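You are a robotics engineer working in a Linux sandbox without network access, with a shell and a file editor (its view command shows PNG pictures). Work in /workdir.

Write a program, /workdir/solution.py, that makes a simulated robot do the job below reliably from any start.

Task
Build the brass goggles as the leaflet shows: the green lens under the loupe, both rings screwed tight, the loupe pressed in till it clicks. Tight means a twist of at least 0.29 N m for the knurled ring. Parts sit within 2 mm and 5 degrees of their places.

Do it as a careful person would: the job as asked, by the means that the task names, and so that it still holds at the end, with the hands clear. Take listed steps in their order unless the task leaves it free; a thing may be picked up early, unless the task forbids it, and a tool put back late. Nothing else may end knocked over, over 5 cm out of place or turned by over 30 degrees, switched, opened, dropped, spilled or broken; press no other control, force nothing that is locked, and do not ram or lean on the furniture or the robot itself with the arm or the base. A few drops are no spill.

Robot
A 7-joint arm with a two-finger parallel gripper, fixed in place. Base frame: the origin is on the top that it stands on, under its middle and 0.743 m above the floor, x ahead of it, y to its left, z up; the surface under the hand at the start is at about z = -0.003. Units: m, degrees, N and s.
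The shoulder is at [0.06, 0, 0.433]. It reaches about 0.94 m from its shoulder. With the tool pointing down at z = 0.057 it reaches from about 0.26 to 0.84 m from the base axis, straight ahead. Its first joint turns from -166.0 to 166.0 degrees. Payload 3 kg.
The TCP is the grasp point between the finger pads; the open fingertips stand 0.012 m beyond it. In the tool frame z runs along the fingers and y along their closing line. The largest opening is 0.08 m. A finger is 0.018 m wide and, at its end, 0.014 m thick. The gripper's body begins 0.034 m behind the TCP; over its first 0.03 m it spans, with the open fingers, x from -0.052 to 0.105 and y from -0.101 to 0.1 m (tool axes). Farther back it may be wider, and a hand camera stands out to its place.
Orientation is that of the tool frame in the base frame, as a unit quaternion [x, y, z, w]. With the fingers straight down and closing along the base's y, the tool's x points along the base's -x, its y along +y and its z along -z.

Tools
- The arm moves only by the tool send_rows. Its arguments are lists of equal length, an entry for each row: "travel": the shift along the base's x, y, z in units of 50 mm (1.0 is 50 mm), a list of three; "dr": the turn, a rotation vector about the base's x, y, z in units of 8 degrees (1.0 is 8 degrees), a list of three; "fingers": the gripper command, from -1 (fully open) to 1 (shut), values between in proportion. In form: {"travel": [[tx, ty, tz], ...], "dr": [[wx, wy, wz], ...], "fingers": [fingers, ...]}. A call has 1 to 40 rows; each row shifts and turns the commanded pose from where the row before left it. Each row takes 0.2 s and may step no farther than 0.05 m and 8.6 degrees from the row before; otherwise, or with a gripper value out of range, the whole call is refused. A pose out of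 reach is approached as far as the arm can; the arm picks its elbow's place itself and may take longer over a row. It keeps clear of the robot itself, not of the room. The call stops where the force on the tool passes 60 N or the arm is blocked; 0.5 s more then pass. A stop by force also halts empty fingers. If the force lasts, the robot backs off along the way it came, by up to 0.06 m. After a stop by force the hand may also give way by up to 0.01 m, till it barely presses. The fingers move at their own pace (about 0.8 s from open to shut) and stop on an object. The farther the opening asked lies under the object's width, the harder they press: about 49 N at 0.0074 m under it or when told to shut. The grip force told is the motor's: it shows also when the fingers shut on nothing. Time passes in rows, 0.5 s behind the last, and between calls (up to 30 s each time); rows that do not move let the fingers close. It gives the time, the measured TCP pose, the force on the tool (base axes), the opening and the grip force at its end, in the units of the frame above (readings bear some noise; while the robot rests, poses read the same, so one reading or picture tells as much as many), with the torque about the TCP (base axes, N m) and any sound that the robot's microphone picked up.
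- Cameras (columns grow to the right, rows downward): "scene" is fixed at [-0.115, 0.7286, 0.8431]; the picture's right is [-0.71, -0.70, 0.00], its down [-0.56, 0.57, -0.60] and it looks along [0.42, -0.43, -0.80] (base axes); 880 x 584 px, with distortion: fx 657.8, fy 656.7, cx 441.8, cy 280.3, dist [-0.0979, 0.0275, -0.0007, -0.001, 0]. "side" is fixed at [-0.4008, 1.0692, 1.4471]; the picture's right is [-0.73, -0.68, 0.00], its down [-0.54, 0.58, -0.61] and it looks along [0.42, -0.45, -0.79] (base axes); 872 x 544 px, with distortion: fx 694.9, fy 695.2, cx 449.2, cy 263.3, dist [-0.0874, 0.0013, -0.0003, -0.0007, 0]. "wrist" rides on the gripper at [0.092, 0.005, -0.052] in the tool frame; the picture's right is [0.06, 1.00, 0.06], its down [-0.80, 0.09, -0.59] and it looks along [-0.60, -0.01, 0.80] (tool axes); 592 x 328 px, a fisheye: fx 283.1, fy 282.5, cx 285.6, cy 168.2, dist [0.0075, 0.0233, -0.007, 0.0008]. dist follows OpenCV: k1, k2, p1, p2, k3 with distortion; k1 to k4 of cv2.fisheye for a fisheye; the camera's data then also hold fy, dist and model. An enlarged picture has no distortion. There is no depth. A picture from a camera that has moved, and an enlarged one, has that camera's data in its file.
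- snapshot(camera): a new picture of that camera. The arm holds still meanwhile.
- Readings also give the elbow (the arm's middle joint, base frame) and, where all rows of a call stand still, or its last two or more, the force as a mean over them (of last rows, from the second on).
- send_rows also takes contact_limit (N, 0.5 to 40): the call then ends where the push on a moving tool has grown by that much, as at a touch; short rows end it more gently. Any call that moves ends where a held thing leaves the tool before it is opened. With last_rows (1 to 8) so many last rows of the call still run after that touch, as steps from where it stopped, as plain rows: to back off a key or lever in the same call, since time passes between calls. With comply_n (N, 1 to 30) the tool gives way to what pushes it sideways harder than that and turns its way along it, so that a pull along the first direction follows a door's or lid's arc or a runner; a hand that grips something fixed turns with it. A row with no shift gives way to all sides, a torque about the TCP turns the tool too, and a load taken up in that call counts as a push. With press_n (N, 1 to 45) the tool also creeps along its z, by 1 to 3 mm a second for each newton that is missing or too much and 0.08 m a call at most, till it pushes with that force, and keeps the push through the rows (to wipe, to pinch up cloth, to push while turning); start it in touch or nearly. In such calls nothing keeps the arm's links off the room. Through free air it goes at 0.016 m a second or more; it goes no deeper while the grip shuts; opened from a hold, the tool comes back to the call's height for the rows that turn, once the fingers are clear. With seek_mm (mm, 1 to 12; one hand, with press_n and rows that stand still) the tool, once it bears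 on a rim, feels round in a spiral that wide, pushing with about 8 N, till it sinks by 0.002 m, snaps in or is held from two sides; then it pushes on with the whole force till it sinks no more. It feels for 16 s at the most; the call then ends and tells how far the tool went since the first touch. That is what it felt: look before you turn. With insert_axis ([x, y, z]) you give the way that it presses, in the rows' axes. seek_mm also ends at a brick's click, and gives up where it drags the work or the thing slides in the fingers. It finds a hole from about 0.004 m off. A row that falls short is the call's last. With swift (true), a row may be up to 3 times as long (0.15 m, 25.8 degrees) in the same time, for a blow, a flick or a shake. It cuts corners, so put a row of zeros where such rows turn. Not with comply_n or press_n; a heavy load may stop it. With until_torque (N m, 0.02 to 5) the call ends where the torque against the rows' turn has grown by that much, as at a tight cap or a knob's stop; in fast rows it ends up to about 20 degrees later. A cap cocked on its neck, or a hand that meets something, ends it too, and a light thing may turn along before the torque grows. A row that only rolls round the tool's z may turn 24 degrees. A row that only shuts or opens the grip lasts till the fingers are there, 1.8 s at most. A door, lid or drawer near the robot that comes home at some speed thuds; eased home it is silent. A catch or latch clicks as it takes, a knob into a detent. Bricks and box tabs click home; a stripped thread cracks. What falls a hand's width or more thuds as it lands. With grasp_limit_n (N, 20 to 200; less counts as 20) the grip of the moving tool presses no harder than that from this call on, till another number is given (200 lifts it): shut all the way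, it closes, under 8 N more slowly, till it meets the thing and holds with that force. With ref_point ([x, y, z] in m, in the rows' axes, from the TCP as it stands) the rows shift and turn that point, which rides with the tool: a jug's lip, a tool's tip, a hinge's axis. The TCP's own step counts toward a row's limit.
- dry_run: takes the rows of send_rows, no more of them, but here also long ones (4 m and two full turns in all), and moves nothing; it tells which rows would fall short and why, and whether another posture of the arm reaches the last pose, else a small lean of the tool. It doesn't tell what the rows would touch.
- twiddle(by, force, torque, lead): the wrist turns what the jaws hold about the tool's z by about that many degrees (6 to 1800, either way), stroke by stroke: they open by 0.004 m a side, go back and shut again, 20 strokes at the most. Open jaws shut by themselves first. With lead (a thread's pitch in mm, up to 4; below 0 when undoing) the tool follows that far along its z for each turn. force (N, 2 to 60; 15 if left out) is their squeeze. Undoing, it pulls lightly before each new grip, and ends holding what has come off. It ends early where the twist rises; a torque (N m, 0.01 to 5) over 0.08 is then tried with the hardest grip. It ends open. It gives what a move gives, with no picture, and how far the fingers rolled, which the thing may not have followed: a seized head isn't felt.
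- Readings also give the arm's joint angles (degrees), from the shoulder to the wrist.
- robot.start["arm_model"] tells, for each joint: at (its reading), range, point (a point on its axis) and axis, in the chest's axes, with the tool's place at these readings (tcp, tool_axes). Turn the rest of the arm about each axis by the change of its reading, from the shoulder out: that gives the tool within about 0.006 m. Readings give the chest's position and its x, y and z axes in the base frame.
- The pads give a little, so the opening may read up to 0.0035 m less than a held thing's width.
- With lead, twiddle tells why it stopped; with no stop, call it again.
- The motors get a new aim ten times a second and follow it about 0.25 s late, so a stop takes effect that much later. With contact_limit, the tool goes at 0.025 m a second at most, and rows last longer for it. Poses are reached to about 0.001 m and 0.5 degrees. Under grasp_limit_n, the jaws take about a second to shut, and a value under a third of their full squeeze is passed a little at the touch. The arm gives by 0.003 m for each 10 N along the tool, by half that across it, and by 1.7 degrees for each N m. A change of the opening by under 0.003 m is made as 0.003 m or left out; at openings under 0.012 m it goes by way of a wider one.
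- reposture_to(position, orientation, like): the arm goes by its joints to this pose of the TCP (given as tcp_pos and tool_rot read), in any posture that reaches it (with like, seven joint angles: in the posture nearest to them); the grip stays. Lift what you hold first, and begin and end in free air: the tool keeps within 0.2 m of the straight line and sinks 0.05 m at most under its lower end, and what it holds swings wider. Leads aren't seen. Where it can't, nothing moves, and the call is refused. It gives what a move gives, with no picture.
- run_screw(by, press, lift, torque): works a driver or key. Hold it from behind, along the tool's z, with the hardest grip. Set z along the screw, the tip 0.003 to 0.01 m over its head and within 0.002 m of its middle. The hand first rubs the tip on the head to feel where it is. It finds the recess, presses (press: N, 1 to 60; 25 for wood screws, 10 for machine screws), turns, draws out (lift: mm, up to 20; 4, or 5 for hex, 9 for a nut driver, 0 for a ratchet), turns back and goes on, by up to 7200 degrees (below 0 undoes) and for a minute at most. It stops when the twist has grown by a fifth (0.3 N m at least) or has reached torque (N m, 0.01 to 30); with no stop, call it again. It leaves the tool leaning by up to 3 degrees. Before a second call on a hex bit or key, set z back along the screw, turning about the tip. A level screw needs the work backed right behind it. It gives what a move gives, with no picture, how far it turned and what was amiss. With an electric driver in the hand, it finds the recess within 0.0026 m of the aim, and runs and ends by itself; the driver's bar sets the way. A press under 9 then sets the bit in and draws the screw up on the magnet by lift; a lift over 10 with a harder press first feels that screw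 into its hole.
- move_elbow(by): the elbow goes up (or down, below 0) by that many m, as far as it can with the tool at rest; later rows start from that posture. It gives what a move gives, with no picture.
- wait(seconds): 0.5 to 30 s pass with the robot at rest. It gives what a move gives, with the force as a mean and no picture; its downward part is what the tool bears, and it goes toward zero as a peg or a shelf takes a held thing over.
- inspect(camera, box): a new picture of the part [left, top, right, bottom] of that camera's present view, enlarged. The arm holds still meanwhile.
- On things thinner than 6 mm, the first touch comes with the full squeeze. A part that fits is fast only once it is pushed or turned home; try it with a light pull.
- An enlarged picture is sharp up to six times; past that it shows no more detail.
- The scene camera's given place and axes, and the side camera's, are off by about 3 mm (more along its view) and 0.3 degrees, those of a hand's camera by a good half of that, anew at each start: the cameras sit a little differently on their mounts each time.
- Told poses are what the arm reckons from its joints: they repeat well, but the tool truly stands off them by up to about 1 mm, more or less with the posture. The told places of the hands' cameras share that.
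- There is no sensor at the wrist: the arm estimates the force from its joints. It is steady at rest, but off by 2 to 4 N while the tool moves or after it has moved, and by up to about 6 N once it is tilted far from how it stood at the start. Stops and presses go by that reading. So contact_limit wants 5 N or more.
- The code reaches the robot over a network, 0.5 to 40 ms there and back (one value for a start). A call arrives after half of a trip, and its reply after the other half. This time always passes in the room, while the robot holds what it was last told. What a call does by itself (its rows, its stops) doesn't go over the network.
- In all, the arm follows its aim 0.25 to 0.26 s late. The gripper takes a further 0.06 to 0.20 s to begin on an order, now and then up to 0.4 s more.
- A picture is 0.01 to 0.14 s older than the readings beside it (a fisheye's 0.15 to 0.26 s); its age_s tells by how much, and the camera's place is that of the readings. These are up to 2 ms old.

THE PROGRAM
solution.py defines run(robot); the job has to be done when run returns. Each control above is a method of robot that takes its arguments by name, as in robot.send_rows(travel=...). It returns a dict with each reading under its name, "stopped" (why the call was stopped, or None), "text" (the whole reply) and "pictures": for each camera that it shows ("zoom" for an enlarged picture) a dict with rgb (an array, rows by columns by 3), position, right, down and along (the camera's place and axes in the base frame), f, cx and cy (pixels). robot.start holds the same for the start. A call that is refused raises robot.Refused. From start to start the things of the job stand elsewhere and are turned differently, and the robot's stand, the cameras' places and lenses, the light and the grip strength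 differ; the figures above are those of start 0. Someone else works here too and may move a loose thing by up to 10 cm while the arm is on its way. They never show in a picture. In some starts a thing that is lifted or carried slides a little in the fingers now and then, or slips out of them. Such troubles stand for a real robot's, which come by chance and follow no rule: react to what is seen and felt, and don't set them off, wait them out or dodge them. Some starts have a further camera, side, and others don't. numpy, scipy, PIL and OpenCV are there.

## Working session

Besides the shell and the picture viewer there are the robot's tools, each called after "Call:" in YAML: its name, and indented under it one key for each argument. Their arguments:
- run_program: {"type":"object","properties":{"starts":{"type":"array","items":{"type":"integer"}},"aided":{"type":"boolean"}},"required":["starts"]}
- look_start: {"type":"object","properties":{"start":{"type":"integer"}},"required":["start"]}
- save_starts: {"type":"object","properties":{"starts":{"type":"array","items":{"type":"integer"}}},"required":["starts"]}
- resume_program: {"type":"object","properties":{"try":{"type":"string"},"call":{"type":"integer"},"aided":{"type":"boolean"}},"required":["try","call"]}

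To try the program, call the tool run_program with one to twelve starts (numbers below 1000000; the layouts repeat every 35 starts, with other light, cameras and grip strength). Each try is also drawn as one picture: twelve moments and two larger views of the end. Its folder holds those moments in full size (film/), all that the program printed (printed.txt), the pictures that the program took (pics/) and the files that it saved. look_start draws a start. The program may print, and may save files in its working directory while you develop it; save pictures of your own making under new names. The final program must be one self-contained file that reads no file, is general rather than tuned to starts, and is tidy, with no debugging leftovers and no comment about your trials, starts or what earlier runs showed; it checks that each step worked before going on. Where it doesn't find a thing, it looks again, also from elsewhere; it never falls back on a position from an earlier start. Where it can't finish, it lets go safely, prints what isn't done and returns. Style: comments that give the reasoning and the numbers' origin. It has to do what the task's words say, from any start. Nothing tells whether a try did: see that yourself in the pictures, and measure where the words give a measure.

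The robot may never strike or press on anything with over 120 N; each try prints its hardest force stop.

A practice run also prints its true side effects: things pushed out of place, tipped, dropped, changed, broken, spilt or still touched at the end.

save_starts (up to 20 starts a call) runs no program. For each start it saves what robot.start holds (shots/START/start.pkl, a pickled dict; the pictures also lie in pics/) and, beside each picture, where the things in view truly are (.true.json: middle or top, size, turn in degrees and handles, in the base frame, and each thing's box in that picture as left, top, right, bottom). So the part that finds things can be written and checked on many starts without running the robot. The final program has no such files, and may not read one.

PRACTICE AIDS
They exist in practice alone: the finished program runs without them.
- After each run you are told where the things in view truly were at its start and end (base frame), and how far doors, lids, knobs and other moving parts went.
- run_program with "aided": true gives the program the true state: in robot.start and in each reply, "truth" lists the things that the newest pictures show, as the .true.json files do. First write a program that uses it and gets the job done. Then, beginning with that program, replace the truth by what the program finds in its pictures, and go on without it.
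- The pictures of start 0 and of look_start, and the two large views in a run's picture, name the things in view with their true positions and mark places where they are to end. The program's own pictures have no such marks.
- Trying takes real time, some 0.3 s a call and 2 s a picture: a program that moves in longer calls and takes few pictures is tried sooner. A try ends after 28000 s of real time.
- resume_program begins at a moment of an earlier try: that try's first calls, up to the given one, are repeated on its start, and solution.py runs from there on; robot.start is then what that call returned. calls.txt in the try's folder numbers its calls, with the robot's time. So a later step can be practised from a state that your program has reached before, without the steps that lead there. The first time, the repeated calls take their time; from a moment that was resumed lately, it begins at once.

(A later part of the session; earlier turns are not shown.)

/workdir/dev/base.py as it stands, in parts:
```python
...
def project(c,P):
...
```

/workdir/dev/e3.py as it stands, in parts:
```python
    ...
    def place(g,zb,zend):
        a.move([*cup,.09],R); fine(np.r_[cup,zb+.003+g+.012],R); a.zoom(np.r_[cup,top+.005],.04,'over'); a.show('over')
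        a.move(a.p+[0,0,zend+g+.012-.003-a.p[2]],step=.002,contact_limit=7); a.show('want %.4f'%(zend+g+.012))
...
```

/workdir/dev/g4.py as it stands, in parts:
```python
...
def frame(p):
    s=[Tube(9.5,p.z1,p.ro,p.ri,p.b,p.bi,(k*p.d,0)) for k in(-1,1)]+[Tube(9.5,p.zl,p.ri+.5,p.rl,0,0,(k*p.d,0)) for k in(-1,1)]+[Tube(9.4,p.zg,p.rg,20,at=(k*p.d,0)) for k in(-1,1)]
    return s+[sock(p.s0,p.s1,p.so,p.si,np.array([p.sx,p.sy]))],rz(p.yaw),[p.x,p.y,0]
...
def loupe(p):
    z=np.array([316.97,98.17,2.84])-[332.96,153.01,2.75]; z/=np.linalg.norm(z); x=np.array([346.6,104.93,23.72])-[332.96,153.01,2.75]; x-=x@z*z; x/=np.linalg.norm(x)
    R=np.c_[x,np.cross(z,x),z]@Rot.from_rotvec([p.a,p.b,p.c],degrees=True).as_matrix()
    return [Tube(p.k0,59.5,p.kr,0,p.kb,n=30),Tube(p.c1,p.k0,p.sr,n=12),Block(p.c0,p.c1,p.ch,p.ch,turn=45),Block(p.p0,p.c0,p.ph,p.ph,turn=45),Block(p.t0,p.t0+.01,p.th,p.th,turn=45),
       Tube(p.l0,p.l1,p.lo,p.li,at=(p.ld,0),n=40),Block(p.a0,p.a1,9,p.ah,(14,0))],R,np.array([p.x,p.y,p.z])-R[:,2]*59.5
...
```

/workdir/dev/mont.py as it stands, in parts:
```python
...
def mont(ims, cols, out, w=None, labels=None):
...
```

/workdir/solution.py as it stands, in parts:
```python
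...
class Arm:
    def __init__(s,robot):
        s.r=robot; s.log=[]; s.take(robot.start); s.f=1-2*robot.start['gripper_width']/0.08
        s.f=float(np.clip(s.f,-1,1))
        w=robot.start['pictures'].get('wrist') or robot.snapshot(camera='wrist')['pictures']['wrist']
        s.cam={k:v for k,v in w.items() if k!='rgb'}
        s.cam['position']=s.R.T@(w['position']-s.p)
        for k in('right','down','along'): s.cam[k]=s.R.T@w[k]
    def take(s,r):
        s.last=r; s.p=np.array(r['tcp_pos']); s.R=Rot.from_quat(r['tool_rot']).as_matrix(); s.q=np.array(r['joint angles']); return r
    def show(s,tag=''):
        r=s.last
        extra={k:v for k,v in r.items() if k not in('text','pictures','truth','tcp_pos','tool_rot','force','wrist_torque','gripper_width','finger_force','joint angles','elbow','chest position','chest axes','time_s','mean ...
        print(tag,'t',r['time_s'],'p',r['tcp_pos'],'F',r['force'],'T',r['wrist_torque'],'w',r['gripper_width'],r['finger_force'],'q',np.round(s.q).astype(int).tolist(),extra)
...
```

```bash
cd /workdir; cat > dev/k1.py <<'E'
import pickle,numpy as np
from scipy.spatial.transform import Rotation as Rot
np.set_printoptions(suppress=True,precision=1,linewidth=200)
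m=pickle.load(open('shots/0/start.pkl','rb'))['arm_model']; rec=pickle.load(open('runs/007_start0/log.pkl','rb'))[0]
pt=np.array(m['point'])+[0,0,.4331];ax=np.array(m['axis'])
def fk(q):
    R=np.eye(3);t=np.zeros(3);P=[];A=[]
    for i in range(7):
        P.append(R@pt[i]+t);A.append(R@ax[i]); r=Rot.from_rotvec(ax[i]*np.radians(q[i]-m['at'][i])).as_matrix(); t=t+R@(pt[i]-r@pt[i]);R=R@r
    p=R@(np.array(m['tcp'])+[0,0,.4331])+t;A=np.array(A)
    return p,R@np.array(m['tool_axes']).T,np.r_[np.cross(A,p-np.array(P)).T,A.T],np.array(P)
for q,p,R,q1,p1,R1 in rec:
    f=fk(q1); e=(f[0]-p1)*1e3; er=Rot.from_matrix(f[1]@R1.T).as_rotvec(degrees=True)
    w=Rot.from_matrix(R1@R.T).as_rotvec(); q=q.copy()
    for t in np.linspace(0,1,100):
        a,b,J,_=fk(q); q+=np.degrees(np.linalg.pinv(J)@np.r_[p+t*(p1-p)-a,Rot.from_matrix(Rot.from_rotvec(w*t).as_matrix()@R@b.T).as_rotvec()])
    print(q1-q,e,er)
np.set_printoptions(precision=4)
print(fk(np.zeros(7))[3],fk(np.zeros(7))[:2])
E
python3 dev/k1.py
cat > dev/top.py <<'E'
import sys; sys.path.insert(0,'dev')
from base import *; from mont import mont
ims=[]
for s,z in((0,.1),(2,.1),(8,.1),(26,.1),(4,.1),(16,.1),(10,.1),(32,.1)):
    d=pickle.load(open(f'shots/{s}/start.pkl','rb')); c=d['pictures']['side']
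    g=np.arange(.4,-.4,-.002); X,Y=np.meshgrid(g,g,indexing='ij'); U=project(c,np.c_[X.ravel(),Y.ravel(),0*X.ravel()+z]).reshape(*X.shape,2).astype(np.float32)
    im=cv2.remap(c['rgb'][:,:,::-1].copy(),U[...,0],U[...,1],cv2.INTER_CUBIC); im=(255*(im/255)**.6).astype(np.uint8); im[::50,::2]=(0,255,255); im[::2,::50]=(0,255,255); ims.append(im)
mont(ims,4,'my/o.png')
E
python3 dev/top.py
```

```text
[-0.7 -0.1  0.7  0.   0.3 -0.1 -0.2] [-0.1  0.   0.2] [ 0.1 -0.  -0. ]
[-0.6  0.1  0.6 -0.  -0.5  0.2  0.2] [ 0.2 -0.2  0.2] [-0.1  0.   0.1]
[ 0.3 -0.1 -0.2  0.   0.3  0.  -0.1] [-0.3 -0.3 -0.1] [-0.1 -0.1  0. ]
[ 0.2 -0.2 -0.4  0.1  0.3 -0.2 -0.2] [ 1.  -0.1 -0.1] [ 0. -0.  0.]
[ 0.3 -0.1 -0.4  0.1  0.2 -0.1 -0.1] [ 0.2 -0.4 -0.3] [-0.1  0.  -0.1]
[ 12.8  -0.9 -16.4  -0.3 -12.3   0.9   8.2] [-0.1  0.1  0.2] [-0.  0.  0.]
[-1.5 -0.   1.5 -0.1 -0.1  0.1  0.1] [0.3 0.3 0.4] [ 0. -0. -0.]
[-0.3 -0.   0.3  0.  -0.1  0.2  0.1] [-0.2 -0.2  0.4] [-0.1  0.  -0. ]
[-0.6 -0.   0.8 -0.   0.7  0.1 -0.5] [-0.1  0.   0.1] [0.  0.1 0.1]
[[ 0.06    0.      0.4331]
 [ 0.06    0.      0.4331]
 [ 0.06   -0.      0.7491]
 [ 0.1425 -0.      0.7491]
 [ 0.0599  0.      1.1331]
 [ 0.0599  0.      1.1331]
 [-0.028  -0.      1.2401]] (array([-0.028 , -0.    ,  1.3401]), array([[ 1.    , -0.0001, -0.0001],
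       [ 0.0001,  1.    , -0.    ],
       [ 0.0001,  0.    ,  1.    ]]))
```

View /workdir/my/o.png

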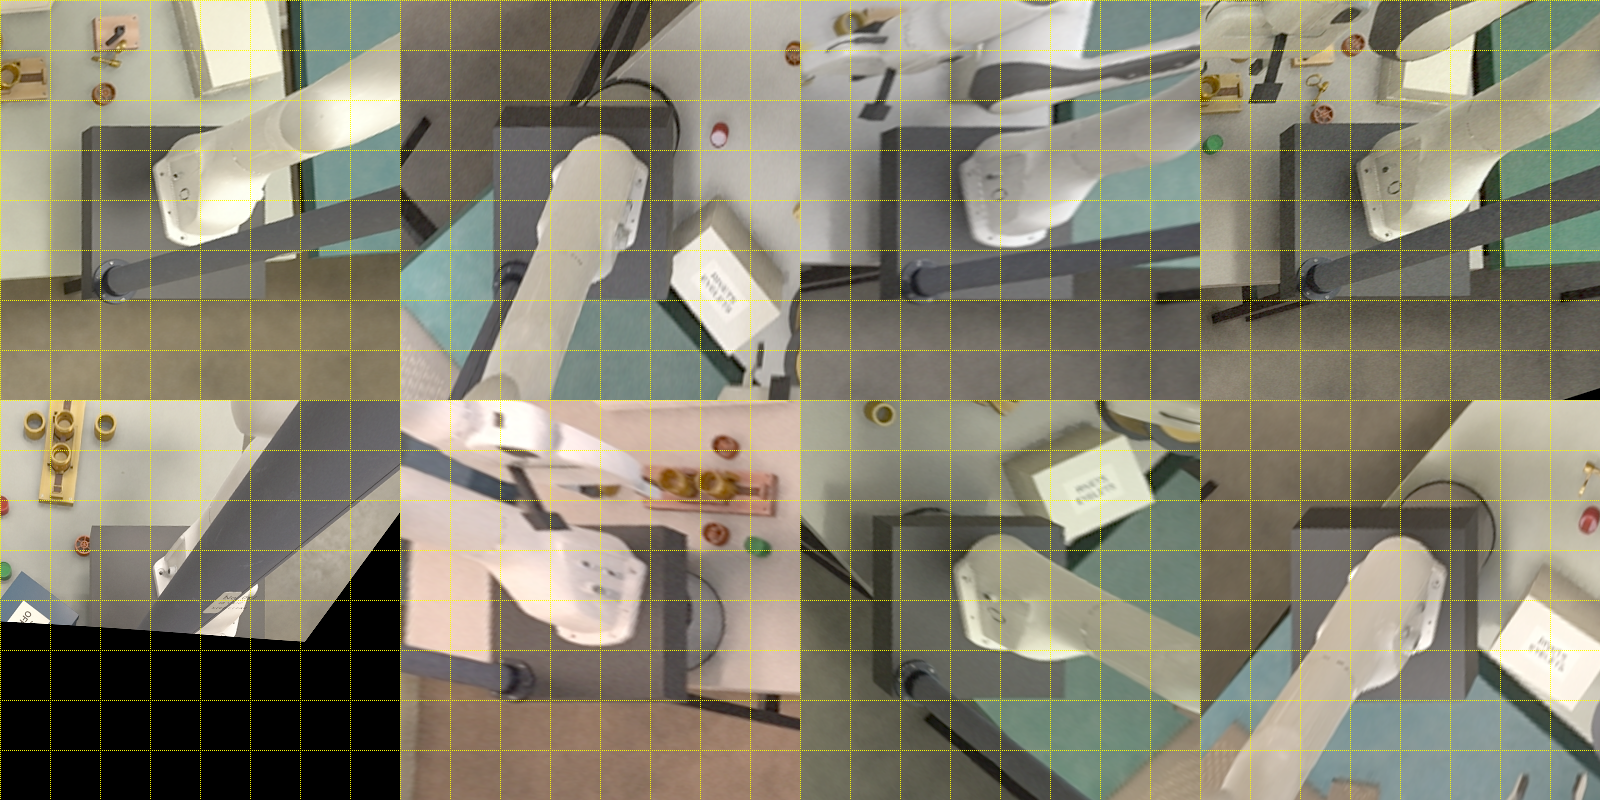

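```bash
cd /workdir
python3 - <<'E'
import json,pickle,os,glob,numpy as np
for s in range(40):
    al={}
    for f in glob.glob(f'/workdir/shots/{s}/pics/*.true.json'):
        for t in json.load(open(f))['things']: al[(t['name'],tuple(t['centre']))]=t
    if not al: continue
    T=list(al.values()); d=pickle.load(open(f'/workdir/shots/{s}/start.pkl','rb')); c=d['pictures']['scene']
    aim=c['position']-c['along']*c['position'][2]/c['along'][2]; o=np.array([.06,0,0])
    az=lambda p:np.degrees(np.arctan2(p[1],p[0]-.06)); P=[t for t in T if any(k in t['name'] for k in('lens','ring','loupe'))]
    a=[az(t['centre'])-az(aim) for t in P]; r=[np.linalg.norm((t['centre']-o)[:2]) for t in P]
    out=f"{s} aim r{np.linalg.norm(aim-o):.2f} az{az(aim):.0f} parts {min(a):.0f}..{max(a):.0f} r {min(r):.2f}..{max(r):.2f} z {P[0]['foot_top_z'][0]}"
    for t in T:
        if t['name']=='goggle frame': out+=f" fr {az(t['centre'])-az(aim):.0f}"
        if t['name']=='leaflet':
            n=np.array([-np.sin(np.radians(t['yaw'])),np.cos(np.radians(t['yaw'])),0]); u=np.cross(n,[0,0,1])
            out+=f" back {(t['centre']-o)@n+t['size'][1]/2:.2f} {t['size']} gap {min((np.array(t['centre'])-p['centre'])@n-t['size'][1]/2 for p in P if abs((np.array(t['centre'])-p['centre'])@u)<.27):.3f}"
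    if s<35 or s==38: print(out)
    if s in(0,4,12): print('     ',[(t['name'],t['size']) for t in T if t not in P])
E
```

```text
0 aim r0.39 az45 parts -22..34 r 0.23..0.66 z -0.003 back 0.60 [0.45, 0.206, 0.284] gap 0.046 fr 15
      [('leaflet', [0.45, 0.206, 0.284]), ('gold filament spool', [0.215, 0.215, 0.06]), ('goggle frame', [0.24, 0.055, 0.027]), ('rivet box', [0.221, 0.152, 0.048])]
2 aim r0.43 az-96 parts -17..25 r 0.21..0.79 z -0.007 fr 9
3 aim r0.43 az51 parts -6..34 r 0.29..0.77 z -0.008 back 0.59 [0.433, 0.198, 0.273] gap 0.064
4 aim r0.36 az47 parts -33..36 r 0.25..0.67 z -0.003 fr -7
      [('goggle frame', [0.224, 0.052, 0.025])]
5 aim r0.47 az63 parts -56..13 r 0.26..0.72 z -0.007 fr -2
6 aim r0.31 az43 parts -41..43 r 0.26..0.68 z -0.001 back 0.55 [0.411, 0.188, 0.259] gap 0.182 fr 12
7 aim r0.39 az45 parts -13..39 r 0.34..0.73 z -0.006 fr 22
8 aim r0.43 az61 parts -52..11 r 0.31..0.73 z -0.005 fr -3
9 aim r0.36 az60 parts -14..29 r 0.34..0.72 z -0.005 fr 10 back 0.62 [0.416, 0.191, 0.263] gap 0.083
10 aim r0.36 az-1 parts -15..35 r 0.30..0.73 z -0.007 fr 14 back 0.62 [0.438, 0.201, 0.277] gap 0.055
11 aim r0.40 az67 parts -24..16 r 0.37..0.78 z -0.008 fr -1
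12 aim r0.28 az7 parts -21..33 r 0.18..0.66 z -0.001 back 0.55 [0.427, 0.196, 0.27] gap 0.076 fr 12
      [('leaflet', [0.427, 0.196, 0.27]), ('gold filament spool', [0.216, 0.216, 0.068]), ('goggle frame', [0.218, 0.05, 0.024])]
13 aim r0.44 az52 parts -16..21 r 0.35..0.76 z -0.002 fr 1
14 aim r0.40 az-99 parts -17..35 r 0.23..0.73 z -0.007 back 0.71 [0.442, 0.203, 0.279] gap 0.098 fr 23
15 aim r0.46 az67 parts -22..15 r 0.45..0.77 z -0.008 fr -4
16 aim r0.19 az-61 parts -12..91 r 0.16..0.58 z 0.0
17 aim r0.30 az-15 parts -23..60 r 0.23..0.53 z -0.004 back 0.60 [0.419, 0.192, 0.265] gap 0.069
18 aim r0.35 az34 parts -52..46 r 0.24..0.66 z -0.005 fr 19 back 0.62 [0.454, 0.208, 0.286] gap 0.067
19 aim r0.43 az38 parts -8..45 r 0.30..0.79 z -0.009 back 0.63 [0.395, 0.181, 0.25] gap 0.070
20 aim r0.44 az52 parts -29..29 r 0.26..0.80 z -0.003 fr 8
21 aim r0.41 az44 parts 7..27 r 0.35..0.80 z -0.006 fr 13 back 0.65 [0.402, 0.184, 0.254] gap 0.096
22 aim r0.34 az56 parts -25..31 r 0.21..0.72 z -0.008 fr 7
23 aim r0.31 az-1 parts -11..43 r 0.35..0.71 z -0.002 fr 25 back 0.61 [0.453, 0.208, 0.286] gap 0.045
24 aim r0.37 az20 parts -30..23 r 0.30..0.75 z 0.0 fr 0
25 aim r0.40 az11 parts -13..15 r 0.24..0.74 z -0.005 fr 3 back 0.66 [0.397, 0.182, 0.251] gap 0.085
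26 aim r0.42 az66 parts -68..14 r 0.18..0.71 z -0.009 fr -7
27 aim r0.23 az64 parts -27..33 r 0.22..0.55 z -0.006 fr 7
28 aim r0.46 az49 parts -43..26 r 0.29..0.80 z -0.001 fr 12
29 aim r0.50 az53 parts -31..25 r 0.28..0.80 z -0.005 fr 6
30 aim r0.38 az68 parts -22..14 r 0.32..0.76 z -0.006 fr -6 back 0.54 [0.435, 0.199, 0.275] gap 0.097
31 aim r0.41 az-19 parts -31..60 r 0.13..0.66 z -0.004 fr 32 back 0.60 [0.393, 0.18, 0.248] gap 0.069
32 aim r0.46 az-84 parts -12..30 r 0.33..0.82 z -0.001 fr 9 back 0.69 [0.424, 0.195, 0.268] gap 0.044
33 aim r0.45 az59 parts -16..16 r 0.37..0.82 z -0.007
34 aim r0.39 az43 parts -41..33 r 0.27..0.67 z -0.009 back 0.65 [0.41, 0.188, 0.259] gap 0.103 fr 11
38 aim r0.38 az51 parts -6..34 r 0.29..0.77 z -0.008 fr 15 back 0.59 [0.433, 0.198, 0.273] gap 0.064
```

```bash
cd /workdir; mkdir -p src; cat > src/p1_head.py <<'E'
"""Builds the brass goggles: lenses, guards, knurled rings, then the loupe.

The hand camera does the seeing. A sweep from above gives a map of what stands on the
bench and a rough place for each part; enlarged close views, to which a model's edges are
fitted, give places to a few tenths of a millimetre. Every part is looked at just before
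it is gripped, again in the fingers over its seat, and once more when it has been let go.

Lengths are in metres and angles in degrees; a pose is a 4 x 4 matrix in the base frame.
"""
import itertools

import cv2
import numpy as np
from scipy import ndimage
from scipy.spatial import cKDTree
from scipy.spatial.transform import Rotation

MM = 0.001
X, Y, Z = np.eye(3)


class Setback(Exception):
    """A step did not work out; it may be begun afresh."""


# ---------------------------------------------------------------------------------------
# Poses
# ---------------------------------------------------------------------------------------

def pose(position=(0, 0, 0), rotation=np.eye(3)):
    """The pose, or the stack of poses, with these positions and rotation matrices."""
    position, rotation = np.asarray(position, float), np.asarray(rotation, float)
    result = np.zeros(np.broadcast_shapes(position.shape[:-1], rotation.shape[:-2]) + (4, 4))
    result[..., :3, :3], result[..., :3, 3], result[..., 3, 3] = rotation, position, 1
    return result


def turn(vector):
    """The pose that only turns, by a rotation vector (or by each of a list of them)."""
    return pose(rotation=Rotation.from_rotvec(vector, degrees=True).as_matrix())


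def turn_between(first, second):
    """The rotation vector, in base axes, that turns the first pose like the second."""
    change = second[..., :3, :3] @ np.swapaxes(first[..., :3, :3], -1, -2)
    return Rotation.from_matrix(change).as_rotvec(degrees=True)


def inverse(place):
    return np.linalg.inv(place)


def carried(place, points):
    """Points given in a pose's own frame, in the outer frame."""
    points = np.asarray(points)
    if place.ndim == 2:
        return points @ place[:3, :3].T + place[:3, 3]
    return points @ np.swapaxes(place[:, :3, :3], 1, 2) + place[:, None, :3, 3]


def length(vectors):
    return np.linalg.norm(vectors, axis=-1)


def unit(vectors):
    return vectors / np.maximum(length(vectors), 1e-12)[..., None]


def bearing(vector):
    return np.degrees(np.arctan2(vector[..., 1], vector[..., 0]))


def angle_between(first, second):
    return np.degrees(np.arccos(np.clip((unit(first) * unit(second)).sum(-1), -1, 1)))


def wrapped(angle, period=360):
    return (angle + period / 2) % period - period / 2


def grid(*ranges):
    """Every combination of the given values, as one flat array for each range."""
    return [values.ravel() for values in np.meshgrid(*ranges, indexing="ij")]


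def pointing_down(heading, lean):
    """Tool orientations: fingers down, the camera's side toward `heading`, then leant about
    the closing line. A lean above 0 lifts the camera and lowers the back of the hand."""
    return (turn(np.multiply.outer(heading, Z)) @ turn(180 * X)
            @ turn(np.multiply.outer(lean, Y)))

E
cat > src/p4_arm.py <<'E'

# ---------------------------------------------------------------------------------------
# The robot
# ---------------------------------------------------------------------------------------

FULL_OPENING = 0.08
TIP = 12 * MM             # the fingertips stand this far beyond the TCP
ROW_SHIFT, ROW_TURN, ROW_TIME, MOST_ROWS = 0.05, 8.0, 0.2, 40    # send_rows' units and limit


def balls(radius, xs, ys, zs):
    """Rows of (x, y, z, radius) on a lattice; the arguments are in mm."""
    return np.column_stack(grid(xs, ys, zs, [radius])) * MM


def finger_balls(opening):
    """Balls that fill both fingers, in the tool frame: 18 mm wide and 14 mm thick along the
    pad, flaring to 21 by 27 mm at the root."""
    layers = []
    for z in np.linspace(9, -34, 10):
        flare = np.clip((-5 - z) / 25, 0, 1)
        ys = opening / 2 / MM + np.linspace(3, 11 + 13 * flare, 3)
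        layers.append(balls(3, np.linspace(-1, 1, 3) * (6 + 1.5 * flare), np.r_[ys, -ys], [z]))
    return np.vstack(layers)


# The rest of the hand in the tool frame, from the stated spans and its outline in pictures.
HAND_BALLS = np.vstack([
    balls(8, [-11, 0, 11], np.linspace(-94, 94, 21), [-42]),      # front of the body
    balls(24, [0], np.linspace(-80, 80, 11), [-64]),
    balls(31, [0], np.linspace(-75, 75, 9), [-92]),
    balls(8, [-44, -32], [-16, 0, 16], [-66, -80, -94]),          # box on the back
    balls(9, [97, 107], [-10, 0, 10], [-58, -68]),                # camera
    balls(10, [85], [0], [-75]),                                  # its stalk
    balls(10, [70], [0], [-86]),
    balls(10, [55], [0], [-97]),
    balls(50, [0], [0], np.linspace(-125, -250, 6)),              # wrist
])


class Chain:
    """The arm's kinematics, from robot.start["arm_model"]; postures come in stacks."""

    def __init__(self, start):
        model = start["arm_model"]
        chest = pose(start["chest position"], np.transpose(start["chest axes"]))
        self.at = np.array(model["at"])
        self.low, self.high = np.transpose(model["range"])
        self.points = carried(chest, model["point"])
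        self.axes = unit(np.array(model["axis"]) @ chest[:3, :3].T)
        axes = Rotation.from_matrix(np.transpose(model["tool_axes"])).as_matrix()
        self.tool = chest @ pose(model["tcp"], axes)

    def forward(self, postures):
        """The tool's poses, and a point on each joint's axis and that axis."""
        link = pose(np.zeros((len(postures), 3)))
        points, axes = [], []
        for point, axis, change in zip(self.points, self.axes, (postures - self.at).T):
            points.append(link[:, :3, :3] @ point + link[:, :3, 3])
            axes.append(link[:, :3, :3] @ axis)
            link = link @ pose(point) @ turn(np.outer(change, axis)) @ pose(-point)
        return link @ self.tool, np.stack(points, 1), np.stack(axes, 1)

    def solve(self, postures, goals, rounds, spare=False):
        """Postures that reach the goals by the least change, as the robot's own rows do, and
        whether they do. With `spare` the free elbow also draws the joints off their limits."""
        postures = np.array(np.broadcast_to(postures, (len(goals), 7)))
        middle, half = (self.high + self.low) / 2, (self.high - self.low) / 2
        for left in range(rounds, -1, -1):
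            tools, points, axes = self.forward(postures)
            error = np.c_[(goals - tools)[:, :3, 3], np.radians(turn_between(tools, goals))]
            if not left:
                return postures, length(error) < 0.5 * MM
            rates = np.concatenate([np.cross(axes, tools[:, None, :3, 3] - points), axes], -1)
            jacobian = np.swapaxes(rates, 1, 2)
            wish = np.zeros(postures.shape + (1,))
            if spare and left > 5:
                off = (postures - middle) / half
                wish[..., 0] = -0.25 * off ** 7 - 0.15 * off * [0, 0, 1, 0, 0, 0, 0]
            damped = jacobian @ rates + 1e-4 * np.eye(6)
            step = wish + rates @ np.linalg.solve(damped, error[..., None] - jacobian @ wish)
            step = np.degrees(step[..., 0])
            step /= np.maximum(1, np.abs(step).max(1, keepdims=True) / 20)
            postures = np.clip(postures + step, self.low, self.high)

    def margin(self, postures):
        """How far each posture's tightest joint is from its limit."""
        return np.minimum(postures - self.low, self.high - postures).min(-1)

    def arm_balls(self, postures):
        """Balls over the forearm and the wrist's housing, in the base frame."""
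        _, points, axes = self.forward(postures)
        elbow, wrist = points[:, 3], points[:, 5]
        centres = [elbow] + [wrist - back * axes[:, 4] for back in np.linspace(0, 0.36, 7)]
        centres += [wrist - back * axes[:, 4] + out * axes[:, 5]
                    for back, out in ((0, 0.07), (0.06, 0.06), (0.12, 0.04))]
        centres = np.stack(centres, 1)
        return np.concatenate([centres, np.full(centres.shape[:2] + (1,), 0.06)], -1)


class Arm:
    """Sends the robot's calls and keeps its newest readings."""

    def __init__(self, robot):
        self.robot = robot
        self.chain = Chain(robot.start)
        self.read(robot.start)
        self.aim = self.tool            # the commanded pose, from which rows count
        self.asked = self.opening       # the opening asked

    def read(self, reply):
        self.reply = reply
        self.tool = pose(reply["tcp_pos"], Rotation.from_quat(reply["tool_rot"]).as_matrix())
        self.posture = np.array(reply["joint angles"])
        self.opening = reply["gripper_width"]
        self.stop = reply["stopped"] or ""

    def call(self, name, **arguments):
        """Runs a control after which the commanded pose is where the tool stands."""
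        try:
            self.read(getattr(self.robot, name)(**arguments))
        except self.robot.Refused as refusal:
            raise Setback(f"{name} was refused: {refusal}") from refusal
        self.aim = self.tool

    def rows(self, count, shift=np.zeros(3), spin=np.zeros(3), **options):
        fingers = float(np.clip(1 - 2 * self.asked / FULL_OPENING, -1, 1))
        self.call("send_rows", travel=[(shift / count / ROW_SHIFT).tolist()] * count,
                  dr=[(spin / count / ROW_TURN).tolist()] * count, fingers=[fingers] * count,
                  **options)

    def line(self, goal, speed=0.1, **options):
        """Moves the tool straight to a pose; tells whether it got there without a stop."""
        shift, spin = (goal - self.aim)[:3, 3], turn_between(self.aim, goal)
        count = max(length(shift) / (speed * ROW_TIME), length(spin) / ROW_TURN, 1)
        self.rows(int(min(np.ceil(count), MOST_ROWS)), shift, spin, **options)
        if not self.stop:
            self.aim = goal
        return not self.stop

    def jaws(self, opening, **options):
        aim, self.asked = self.aim, min(opening, FULL_OPENING)
        self.rows(2, **options)
        self.aim = aim

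    def swing(self, posture):
        """Moves by the joints, in legs short enough to follow the path that was checked."""
        first = self.posture
        legs = int(np.abs((posture - first)[:6]).max() // 50) + 1
        for waypoint in np.linspace(first, posture, legs + 1)[1:]:
            goal = self.chain.forward(waypoint[None])[0][0]
            self.call("reposture_to", position=goal[:3, 3].tolist(), like=waypoint.tolist(),
                      orientation=Rotation.from_matrix(goal[:3, :3]).as_quat().tolist())
            if self.stop:
                raise Setback(f"the arm stopped on its way: {self.stop}")
            self.aim = goal

E
cat > dev/e5.py <<'E'
import pickle
def run(robot):
    a=Arm(robot); S=robot.start; c=S['pictures']['scene']; log=[]
    aim=c['position']-c['along']*c['position'][2]/c['along'][2]; hub=a.chain.points[0]*[1,1,0]; mid=bearing(aim-hub)
    a.line(pose(Z*max(0,.37-a.tool[2,3]))@a.aim)
    azs=np.linspace(-55,55,12)+mid
    if wrapped(bearing(a.tool[:3,3]-hub)-mid)>0: azs=azs[::-1]
    for i,az in enumerate(azs):
        r,lean=((.31,22),(.43,5))[i%2]
        g=pose(hub+carried(turn(az*Z),[r,0,.37]))@pointing_down(az+180,lean)
        q,ok=a.chain.solve(np.array([az,0,0,140,0,50,0.]),g[None],40,True)
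        a.swing(q[0]); r=robot.snapshot(camera='wrist')
        log.append(dict(tag='survey',pic=r['pictures']['wrist'],tool=a.tool,q=a.posture,w=a.opening,truth=r.get('truth')))
    if abs(c['position'][0]+.115)<1e-3:
        p=np.array([.15,.42,.33]); d=unit(c['position']-p-[0,0,.08]); h=unit(np.cross(d,Z)); z=np.cross(d,h)
        for R in(np.c_[np.cross(d,z),d,z],np.c_[d,np.cross(z,d),z],np.c_[-np.cross(d,z),-d,z],np.c_[-d,-np.cross(z,d),z]):
            q,ok=a.chain.solve(np.array([[70,0,0,140,0,50,k] for k in(-150,-50,50.)]),np.array([pose(p,R)]*3),60,True)
            if not ok.any(): continue
            a.swing(q[np.argmax(ok*a.chain.margin(q))])
            k=(carried(a.tool,[0,0,-.1])-c['position'])@np.array([c['right'],c['down'],c['along']]).T; u=k[:2]/k[2]*c['f']+[c['cx'],c['cy']]
            r=robot.inspect(camera='scene',box=[int(max(0,u[0]-200)),int(max(0,u[1]-200)),int(min(880,u[0]+200)),int(min(584,u[1]+150))])
            log.append(dict(tag='hand',pic=r['pictures']['zoom'],tool=a.tool,q=a.posture,w=a.opening))
    pickle.dump(dict(start=S,log=log),open('log.pkl','wb'))
E
cat src/p1_head.py src/p4_arm.py dev/e5.py > solution.py
```

```text
(no output)
```

Call:
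run_program:
  starts: [0,1,2,7,12,16,18,25,31,33]
  aided: true

```text
start 0: the program ran to its end; ended at 34 s after 36 calls; force stops 0; side effects: none; picture: runs/008_start0/film.png
truly, at the start (base frame, m): red lens middle [0.151, 0.378, 0.005], turned -117.0 degrees; lens guard middle [0.151, 0.482, 0.003], turned -40.0 degrees; green lens middle [0.285, 0.625, 0.005], turned -166.0 degrees; lens guard middle [0.255, 0.128, 0.003], turned 128.0 degrees; knurled ring middle [0.371, 0.475, 0.007], turned 155.0 degrees; knurled ring middle [0.362, 0.376, 0.007], turned 155.0 degrees; clip-on loupe middle [0.341, 0.12, 0.015], turned 164.0 degrees; leaflet middle [0.52, 0.476, 0.139], turned -85.0 degrees; gold filament spool middle [0.603, -0.013, 0.027], turned -89.0 degrees; goggle frame middle [0.282, 0.386, 0.023], turned -86.0 degrees; rivet box middle [0.374, -0.119, 0.021], turned 14.0 degrees
truly, at the end (base frame, m): red lens middle [0.151, 0.378, 0.005], turned -117.0 degrees; lens guard middle [0.151, 0.482, 0.003], turned -40.0 degrees; green lens middle [0.285, 0.625, 0.005], turned -166.0 degrees; lens guard middle [0.255, 0.128, 0.003], turned 128.0 degrees; knurled ring middle [0.371, 0.475, 0.007], turned 155.0 degrees; knurled ring middle [0.362, 0.376, 0.007], turned 155.0 degrees; clip-on loupe middle [0.341, 0.12, 0.015], turned 164.0 degrees; goggle frame middle [0.282, 0.386, 0.023], turned -86.0 degrees; leaflet middle [0.52, 0.476, 0.139], turned -85.0 degrees

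start 1: the program ran to its end; ended at 16 s after 25 calls; force stops 0; side effects: none; picture: runs/008_start1/film.png
truly, at the start (base frame, m): 
truly, at the end (base frame, m): red lens middle [0.27, 0.215, 0.001], turned 99.0 degrees; lens guard middle [0.414, 0.376, -0.002], turned 99.0 degrees; green lens middle [0.422, 0.479, 0.001], turned 56.0 degrees; lens guard middle [0.4, 0.29, -0.002], turned -46.0 degrees; knurled ring middle [0.223, 0.744, 0.003], turned 64.0 degrees; knurled ring middle [0.356, 0.029, 0.003], turned -94.0 degrees; clip-on loupe middle [0.393, 0.101, 0.012], turned -12.0 degrees

start 2: the program ran to its end; ended at 18 s after 25 calls; force stops 0; side effects: none; picture: runs/008_start2/film.png
truly, at the start (base frame, m): red lens middle [0.0, -0.204, 0.001], turned 128.0 degrees; lens guard middle [0.187, -0.559, -0.001], turned -58.0 degrees; green lens middle [0.102, -0.789, 0.001], turned -59.0 degrees; lens guard middle [0.175, -0.369, -0.001], turned 122.0 degrees; knurled ring middle [0.287, -0.679, 0.003], turned 63.0 degrees; knurled ring middle [-0.164, -0.521, 0.003], turned 163.0 degrees; clip-on loupe middle [0.131, -0.463, 0.004], turned 59.0 degrees; goggle frame middle [0.089, -0.581, 0.018], turned 132.0 degrees; rivet box middle [-0.272, -0.219, 0.019], turned -141.0 degrees
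truly, at the end (base frame, m): red lens middle [0.0, -0.204, 0.001], turned 128.0 degrees; lens guard middle [0.187, -0.559, -0.001], turned -58.0 degrees; green lens middle [0.102, -0.789, 0.001], turned -59.0 degrees; lens guard middle [0.175, -0.369, -0.001], turned 122.0 degrees; knurled ring middle [0.287, -0.679, 0.003], turned 63.0 degrees; knurled ring middle [-0.164, -0.521, 0.003], turned 163.0 degrees; clip-on loupe middle [0.131, -0.463, 0.004], turned 59.0 degrees

start 7: the program ran to its end; ended at 18 s after 25 calls; force stops 0; side effects: none; picture: runs/008_start7/film.png
truly, at the start (base frame, m): red lens middle [0.152, 0.327, 0.002], turned -177.0 degrees; lens guard middle [0.117, 0.503, -0.001], turned 5.0 degrees; green lens middle [0.332, 0.677, 0.002], turned -78.0 degrees; lens guard middle [0.192, 0.444, -0.001], turned 6.0 degrees; knurled ring middle [0.403, 0.525, 0.003], turned -84.0 degrees; knurled ring middle [0.416, 0.461, 0.003], turned -90.0 degrees; clip-on loupe middle [0.379, 0.2, 0.013], turned -7.0 degrees; goggle frame middle [0.284, 0.524, 0.018], turned -87.0 degrees
truly, at the end (base frame, m):

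start 12: the program ran to its end; ended at 17 s after 25 calls; force stops 0; side effects: none; picture: runs/008_start12/film.png
truly, at the start (base frame, m): red lens middle [0.338, -0.033, 0.007], turned -167.0 degrees; lens guard middle [0.244, -0.016, 0.005], turned -56.0 degrees; green lens middle [0.634, 0.33, 0.007], turned 105.0 degrees; lens guard middle [0.463, 0.03, 0.005], turned -9.0 degrees; knurled ring middle [0.349, 0.247, 0.008], turned 174.0 degrees; knurled ring middle [0.248, 0.116, 0.008], turned 62.0 degrees; clip-on loupe middle [0.31, -0.06, 0.009], turned -173.0 degrees; leaflet middle [0.62, -0.056, 0.134], turned -132.0 degrees; gold filament spool middle [0.325, -0.406, 0.033], turned -142.0 degrees; goggle frame middle [0.377, 0.114, 0.023], turned -129.0 degrees
truly, at the end (base frame, m): red lens middle [0.338, -0.033, 0.007], turned -167.0 degrees; lens guard middle [0.244, -0.016, 0.005], turned -56.0 degrees; green lens middle [0.634, 0.33, 0.007], turned 105.0 degrees; lens guard middle [0.463, 0.03, 0.005], turned -9.0 degrees; knurled ring middle [0.349, 0.247, 0.008], turned 174.0 degrees; knurled ring middle [0.248, 0.116, 0.008], turned 62.0 degrees; clip-on loupe middle [0.31, -0.06, 0.009], turned -173.0 degrees

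start 16: the program ran to its end; ended at 18 s after 25 calls; force stops 0; side effects: none; picture: runs/008_start16/film.png
truly, at the start (base frame, m): red lens middle [0.267, -0.323, 0.008], turned -163.0 degrees; lens guard middle [0.186, -0.102, 0.006], turned 66.0 degrees; green lens middle [0.157, -0.196, 0.008], turned -50.0 degrees; lens guard middle [0.374, -0.123, 0.006], turned -30.0 degrees; knurled ring middle [0.297, 0.138, 0.01], turned -48.0 degrees; knurled ring middle [0.373, -0.483, 0.01], turned -82.0 degrees; clip-on loupe middle [0.186, -0.42, 0.011], turned -114.0 degrees; rivet box middle [0.279, -0.602, 0.024], turned -6.0 degrees
truly, at the end (base frame, m): red lens middle [0.267, -0.323, 0.008], turned -163.0 degrees; lens guard middle [0.186, -0.102, 0.006], turned 66.0 degrees; green lens middle [0.157, -0.196, 0.008], turned -50.0 degrees; lens guard middle [0.374, -0.123, 0.006], turned -30.0 degrees; knurled ring middle [0.297, 0.138, 0.01], turned -48.0 degrees; knurled ring middle [0.373, -0.483, 0.01], turned -82.0 degrees; clip-on loupe middle [0.186, -0.42, 0.011], turned -114.0 degrees; leaflet middle [0.554, -0.053, 0.125], turned -87.0 degrees; goggle frame middle [0.282, -0.091, 0.027], turned -93.0 degrees

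start 18: the program ran to its end; ended at 16 s after 25 calls; force stops 0; side effects: none; picture: runs/008_start18/film.png
truly, at the start (base frame, m): red lens middle [0.388, 0.456, 0.003], turned 47.0 degrees; lens guard middle [0.195, 0.485, 0.001], turned 89.0 degrees; green lens middle [0.311, 0.609, 0.003], turned 125.0 degrees; lens guard middle [0.335, -0.089, 0.001], turned 93.0 degrees; knurled ring middle [0.404, 0.232, 0.005], turned 93.0 degrees; knurled ring middle [0.111, 0.283, 0.005], turned 21.0 degrees; clip-on loupe middle [0.278, 0.093, 0.006], turned 71.0 degrees; goggle frame middle [0.275, 0.278, 0.021], turned -88.0 degrees; leaflet middle [0.575, 0.233, 0.138], turned -90.0 degrees
truly, at the end (base frame, m):

start 25: the program ran to its end; ended at 18 s after 26 calls; force stops 0; side effects: none; picture: runs/008_start25/film.png
truly, at the start (base frame, m): red lens middle [0.629, 0.051, 0.003], turned -138.0 degrees; lens guard middle [0.51, -0.017, 0.001], turned 163.0 degrees; green lens middle [0.422, 0.172, 0.003], turned -146.0 degrees; lens guard middle [0.34, 0.009, 0.001], turned -31.0 degrees; knurled ring middle [0.746, 0.272, 0.005], turned -59.0 degrees; knurled ring middle [0.714, 0.119, 0.005], turned 78.0 degrees; clip-on loupe middle [0.301, 0.043, 0.006], turned -101.0 degrees; goggle frame middle [0.542, 0.12, 0.021], turned -132.0 degrees; leaflet middle [0.818, -0.027, 0.12], turned -134.0 degrees
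truly, at the end (base frame, m): red lens middle [0.629, 0.051, 0.003], turned -138.0 degrees; lens guard middle [0.51, -0.017, 0.001], turned 163.0 degrees; green lens middle [0.422, 0.172, 0.003], turned -146.0 degrees; lens guard middle [0.34, 0.009, 0.001], turned -31.0 degrees; knurled ring middle [0.746, 0.272, 0.005], turned -59.0 degrees; knurled ring middle [0.714, 0.119, 0.005], turned 78.0 degrees; clip-on loupe middle [0.301, 0.043, 0.006], turned -101.0 degrees; gold filament spool middle [0.435, -0.436, 0.028], turned -115.0 degrees; rivet box middle [0.225, -0.288, 0.018], turned -50.0 degrees

start 31: the program ran to its end; ended at 16 s after 25 calls; force stops 0; side effects: none; picture: runs/008_start31/film.png
truly, at the start (base frame, m): red lens middle [0.527, 0.239, 0.004], turned 102.0 degrees; lens guard middle [0.184, -0.045, 0.001], turned 36.0 degrees; green lens middle [0.61, 0.116, 0.004], turned -62.0 degrees; lens guard middle [0.527, 0.019, 0.001], turned 97.0 degrees; knurled ring middle [0.418, 0.316, 0.006], turned -159.0 degrees; knurled ring middle [0.712, 0.108, 0.006], turned 99.0 degrees; clip-on loupe middle [0.237, -0.212, 0.006], turned -26.0 degrees; goggle frame middle [0.437, 0.089, 0.022], turned -133.0 degrees; leaflet middle [0.584, -0.163, 0.12], turned -130.0 degrees
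truly, at the end (base frame, m): red lens middle [0.527, 0.239, 0.004], turned 102.0 degrees; lens guard middle [0.184, -0.045, 0.001], turned 36.0 degrees; green lens middle [0.61, 0.116, 0.004], turned -62.0 degrees; lens guard middle [0.527, 0.019, 0.001], turned 97.0 degrees; knurled ring middle [0.418, 0.316, 0.006], turned -159.0 degrees; knurled ring middle [0.712, 0.108, 0.006], turned 99.0 degrees; clip-on loupe middle [0.237, -0.212, 0.006], turned -26.0 degrees; rivet box middle [0.113, -0.308, 0.023], turned -39.0 degrees; gold filament spool middle [0.365, -0.451, 0.026], turned -158.0 degrees

start 33: the program crashed; ended at 2 s after 2 calls; force stops 0; side effects: none; picture: runs/008_start33/film.png
truly, at the start (base frame, m): red lens middle [0.312, 0.757, 0.001], turned 125.0 degrees; lens guard middle [0.434, 0.727, -0.002], turned -13.0 degrees; green lens middle [0.461, 0.59, 0.001], turned -137.0 degrees; lens guard middle [0.237, 0.39, -0.002], turned -96.0 degrees; knurled ring middle [0.227, 0.608, 0.002], turned -70.0 degrees; knurled ring middle [0.454, 0.37, 0.002], turned 105.0 degrees; clip-on loupe middle [0.282, 0.294, 0.003], turned 26.0 degrees
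truly, at the end (base frame, m): red lens middle [0.312, 0.757, 0.001], turned 125.0 degrees; lens guard middle [0.434, 0.727, -0.002], turned -13.0 degrees; green lens middle [0.461, 0.59, 0.001], turned -137.0 degrees; lens guard middle [0.237, 0.39, -0.002], turned -96.0 degrees; knurled ring middle [0.227, 0.608, 0.002], turned -70.0 degrees; knurled ring middle [0.454, 0.37, 0.002], turned 105.0 degrees; clip-on loupe middle [0.282, 0.294, 0.003], turned 26.0 degrees
Traceback (most recent call last):
  File "solution.py", line 212, in call
    self.read(getattr(self.robot, name)(**arguments))
              ~~~~~~~~~~~~~~~~~~~~~~~~~^^^^^^^^^^^^^
Refused: it found no way there; nothing moved

The above exception was the direct cause of the following exception:

Traceback (most recent call last):
  File "solution.py", line 260, in run
    a.swing(q[0]); r=robot.snapshot(camera='wrist')
    ~~~~~~~^^^^^^
  File "solution.py", line 243, in swing
    self.call("reposture_to", position=goal[:3, 3].tolist(), like=waypoint.tolist(),
    ~~~~~~~~~^^^^^^^^^^^^^^^^^^^^^^^^^^^^^^^^^^^^^^^^^^^^^^^^^^^^^^^^^^^^^^^^^^^^^^^
  File "solution.py", line 214, in call
    raise Setback(f"{name} was refused: {refusal}") from refusal
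<run_path>.Setback: reposture_to was refused: it found no way there; nothing moved
```

```bash
cd /workdir
cat > dev/h1.py <<'E'
import sys,pickle; sys.path.insert(0,'dev'); from mont import mont
exec(open('src/p1_head.py').read()+open('src/p4_arm.py').read())
D=pickle.load(open('runs/008_start0/log.pkl','rb')); ch=Chain(D['start']); ims=[]
for l in D['log']:
    if l['tag']!='hand': continue
    c=l['pic']; im=c['rgb'][:,:,::-1].copy(); B=np.vstack([HAND_BALLS,finger_balls(l['w'])]); B[:,:3]=carried(l['tool'],B[:,:3]); B=np.vstack([B,ch.arm_balls(l['q'][None])[0]])
    k=(B[:,:3]-c['position'])@np.array([c['right'],c['down'],c['along']]).T; u=k[:,:2]/k[:,2:]*c['f']+[c['cx'],c['cy']]; r=B[:,3]/k[:,2]*c['f']
    m=np.zeros(im.shape[:2],np.uint8)
    for a,b in zip(u,r): cv2.circle(m,tuple(a.round().astype(int)),int(round(b)),255,-1)
    im[cv2.Canny(m,50,100)>0]=(0,0,255); ims.append(im)
mont(ims,2,'my/o.png')
mont([l['pic']['rgb'][:,:,::-1] for l in D['log'][2:10]],4,'my/o2.png',480)
E
python3 dev/h1.py
```

```text
(no output)
```

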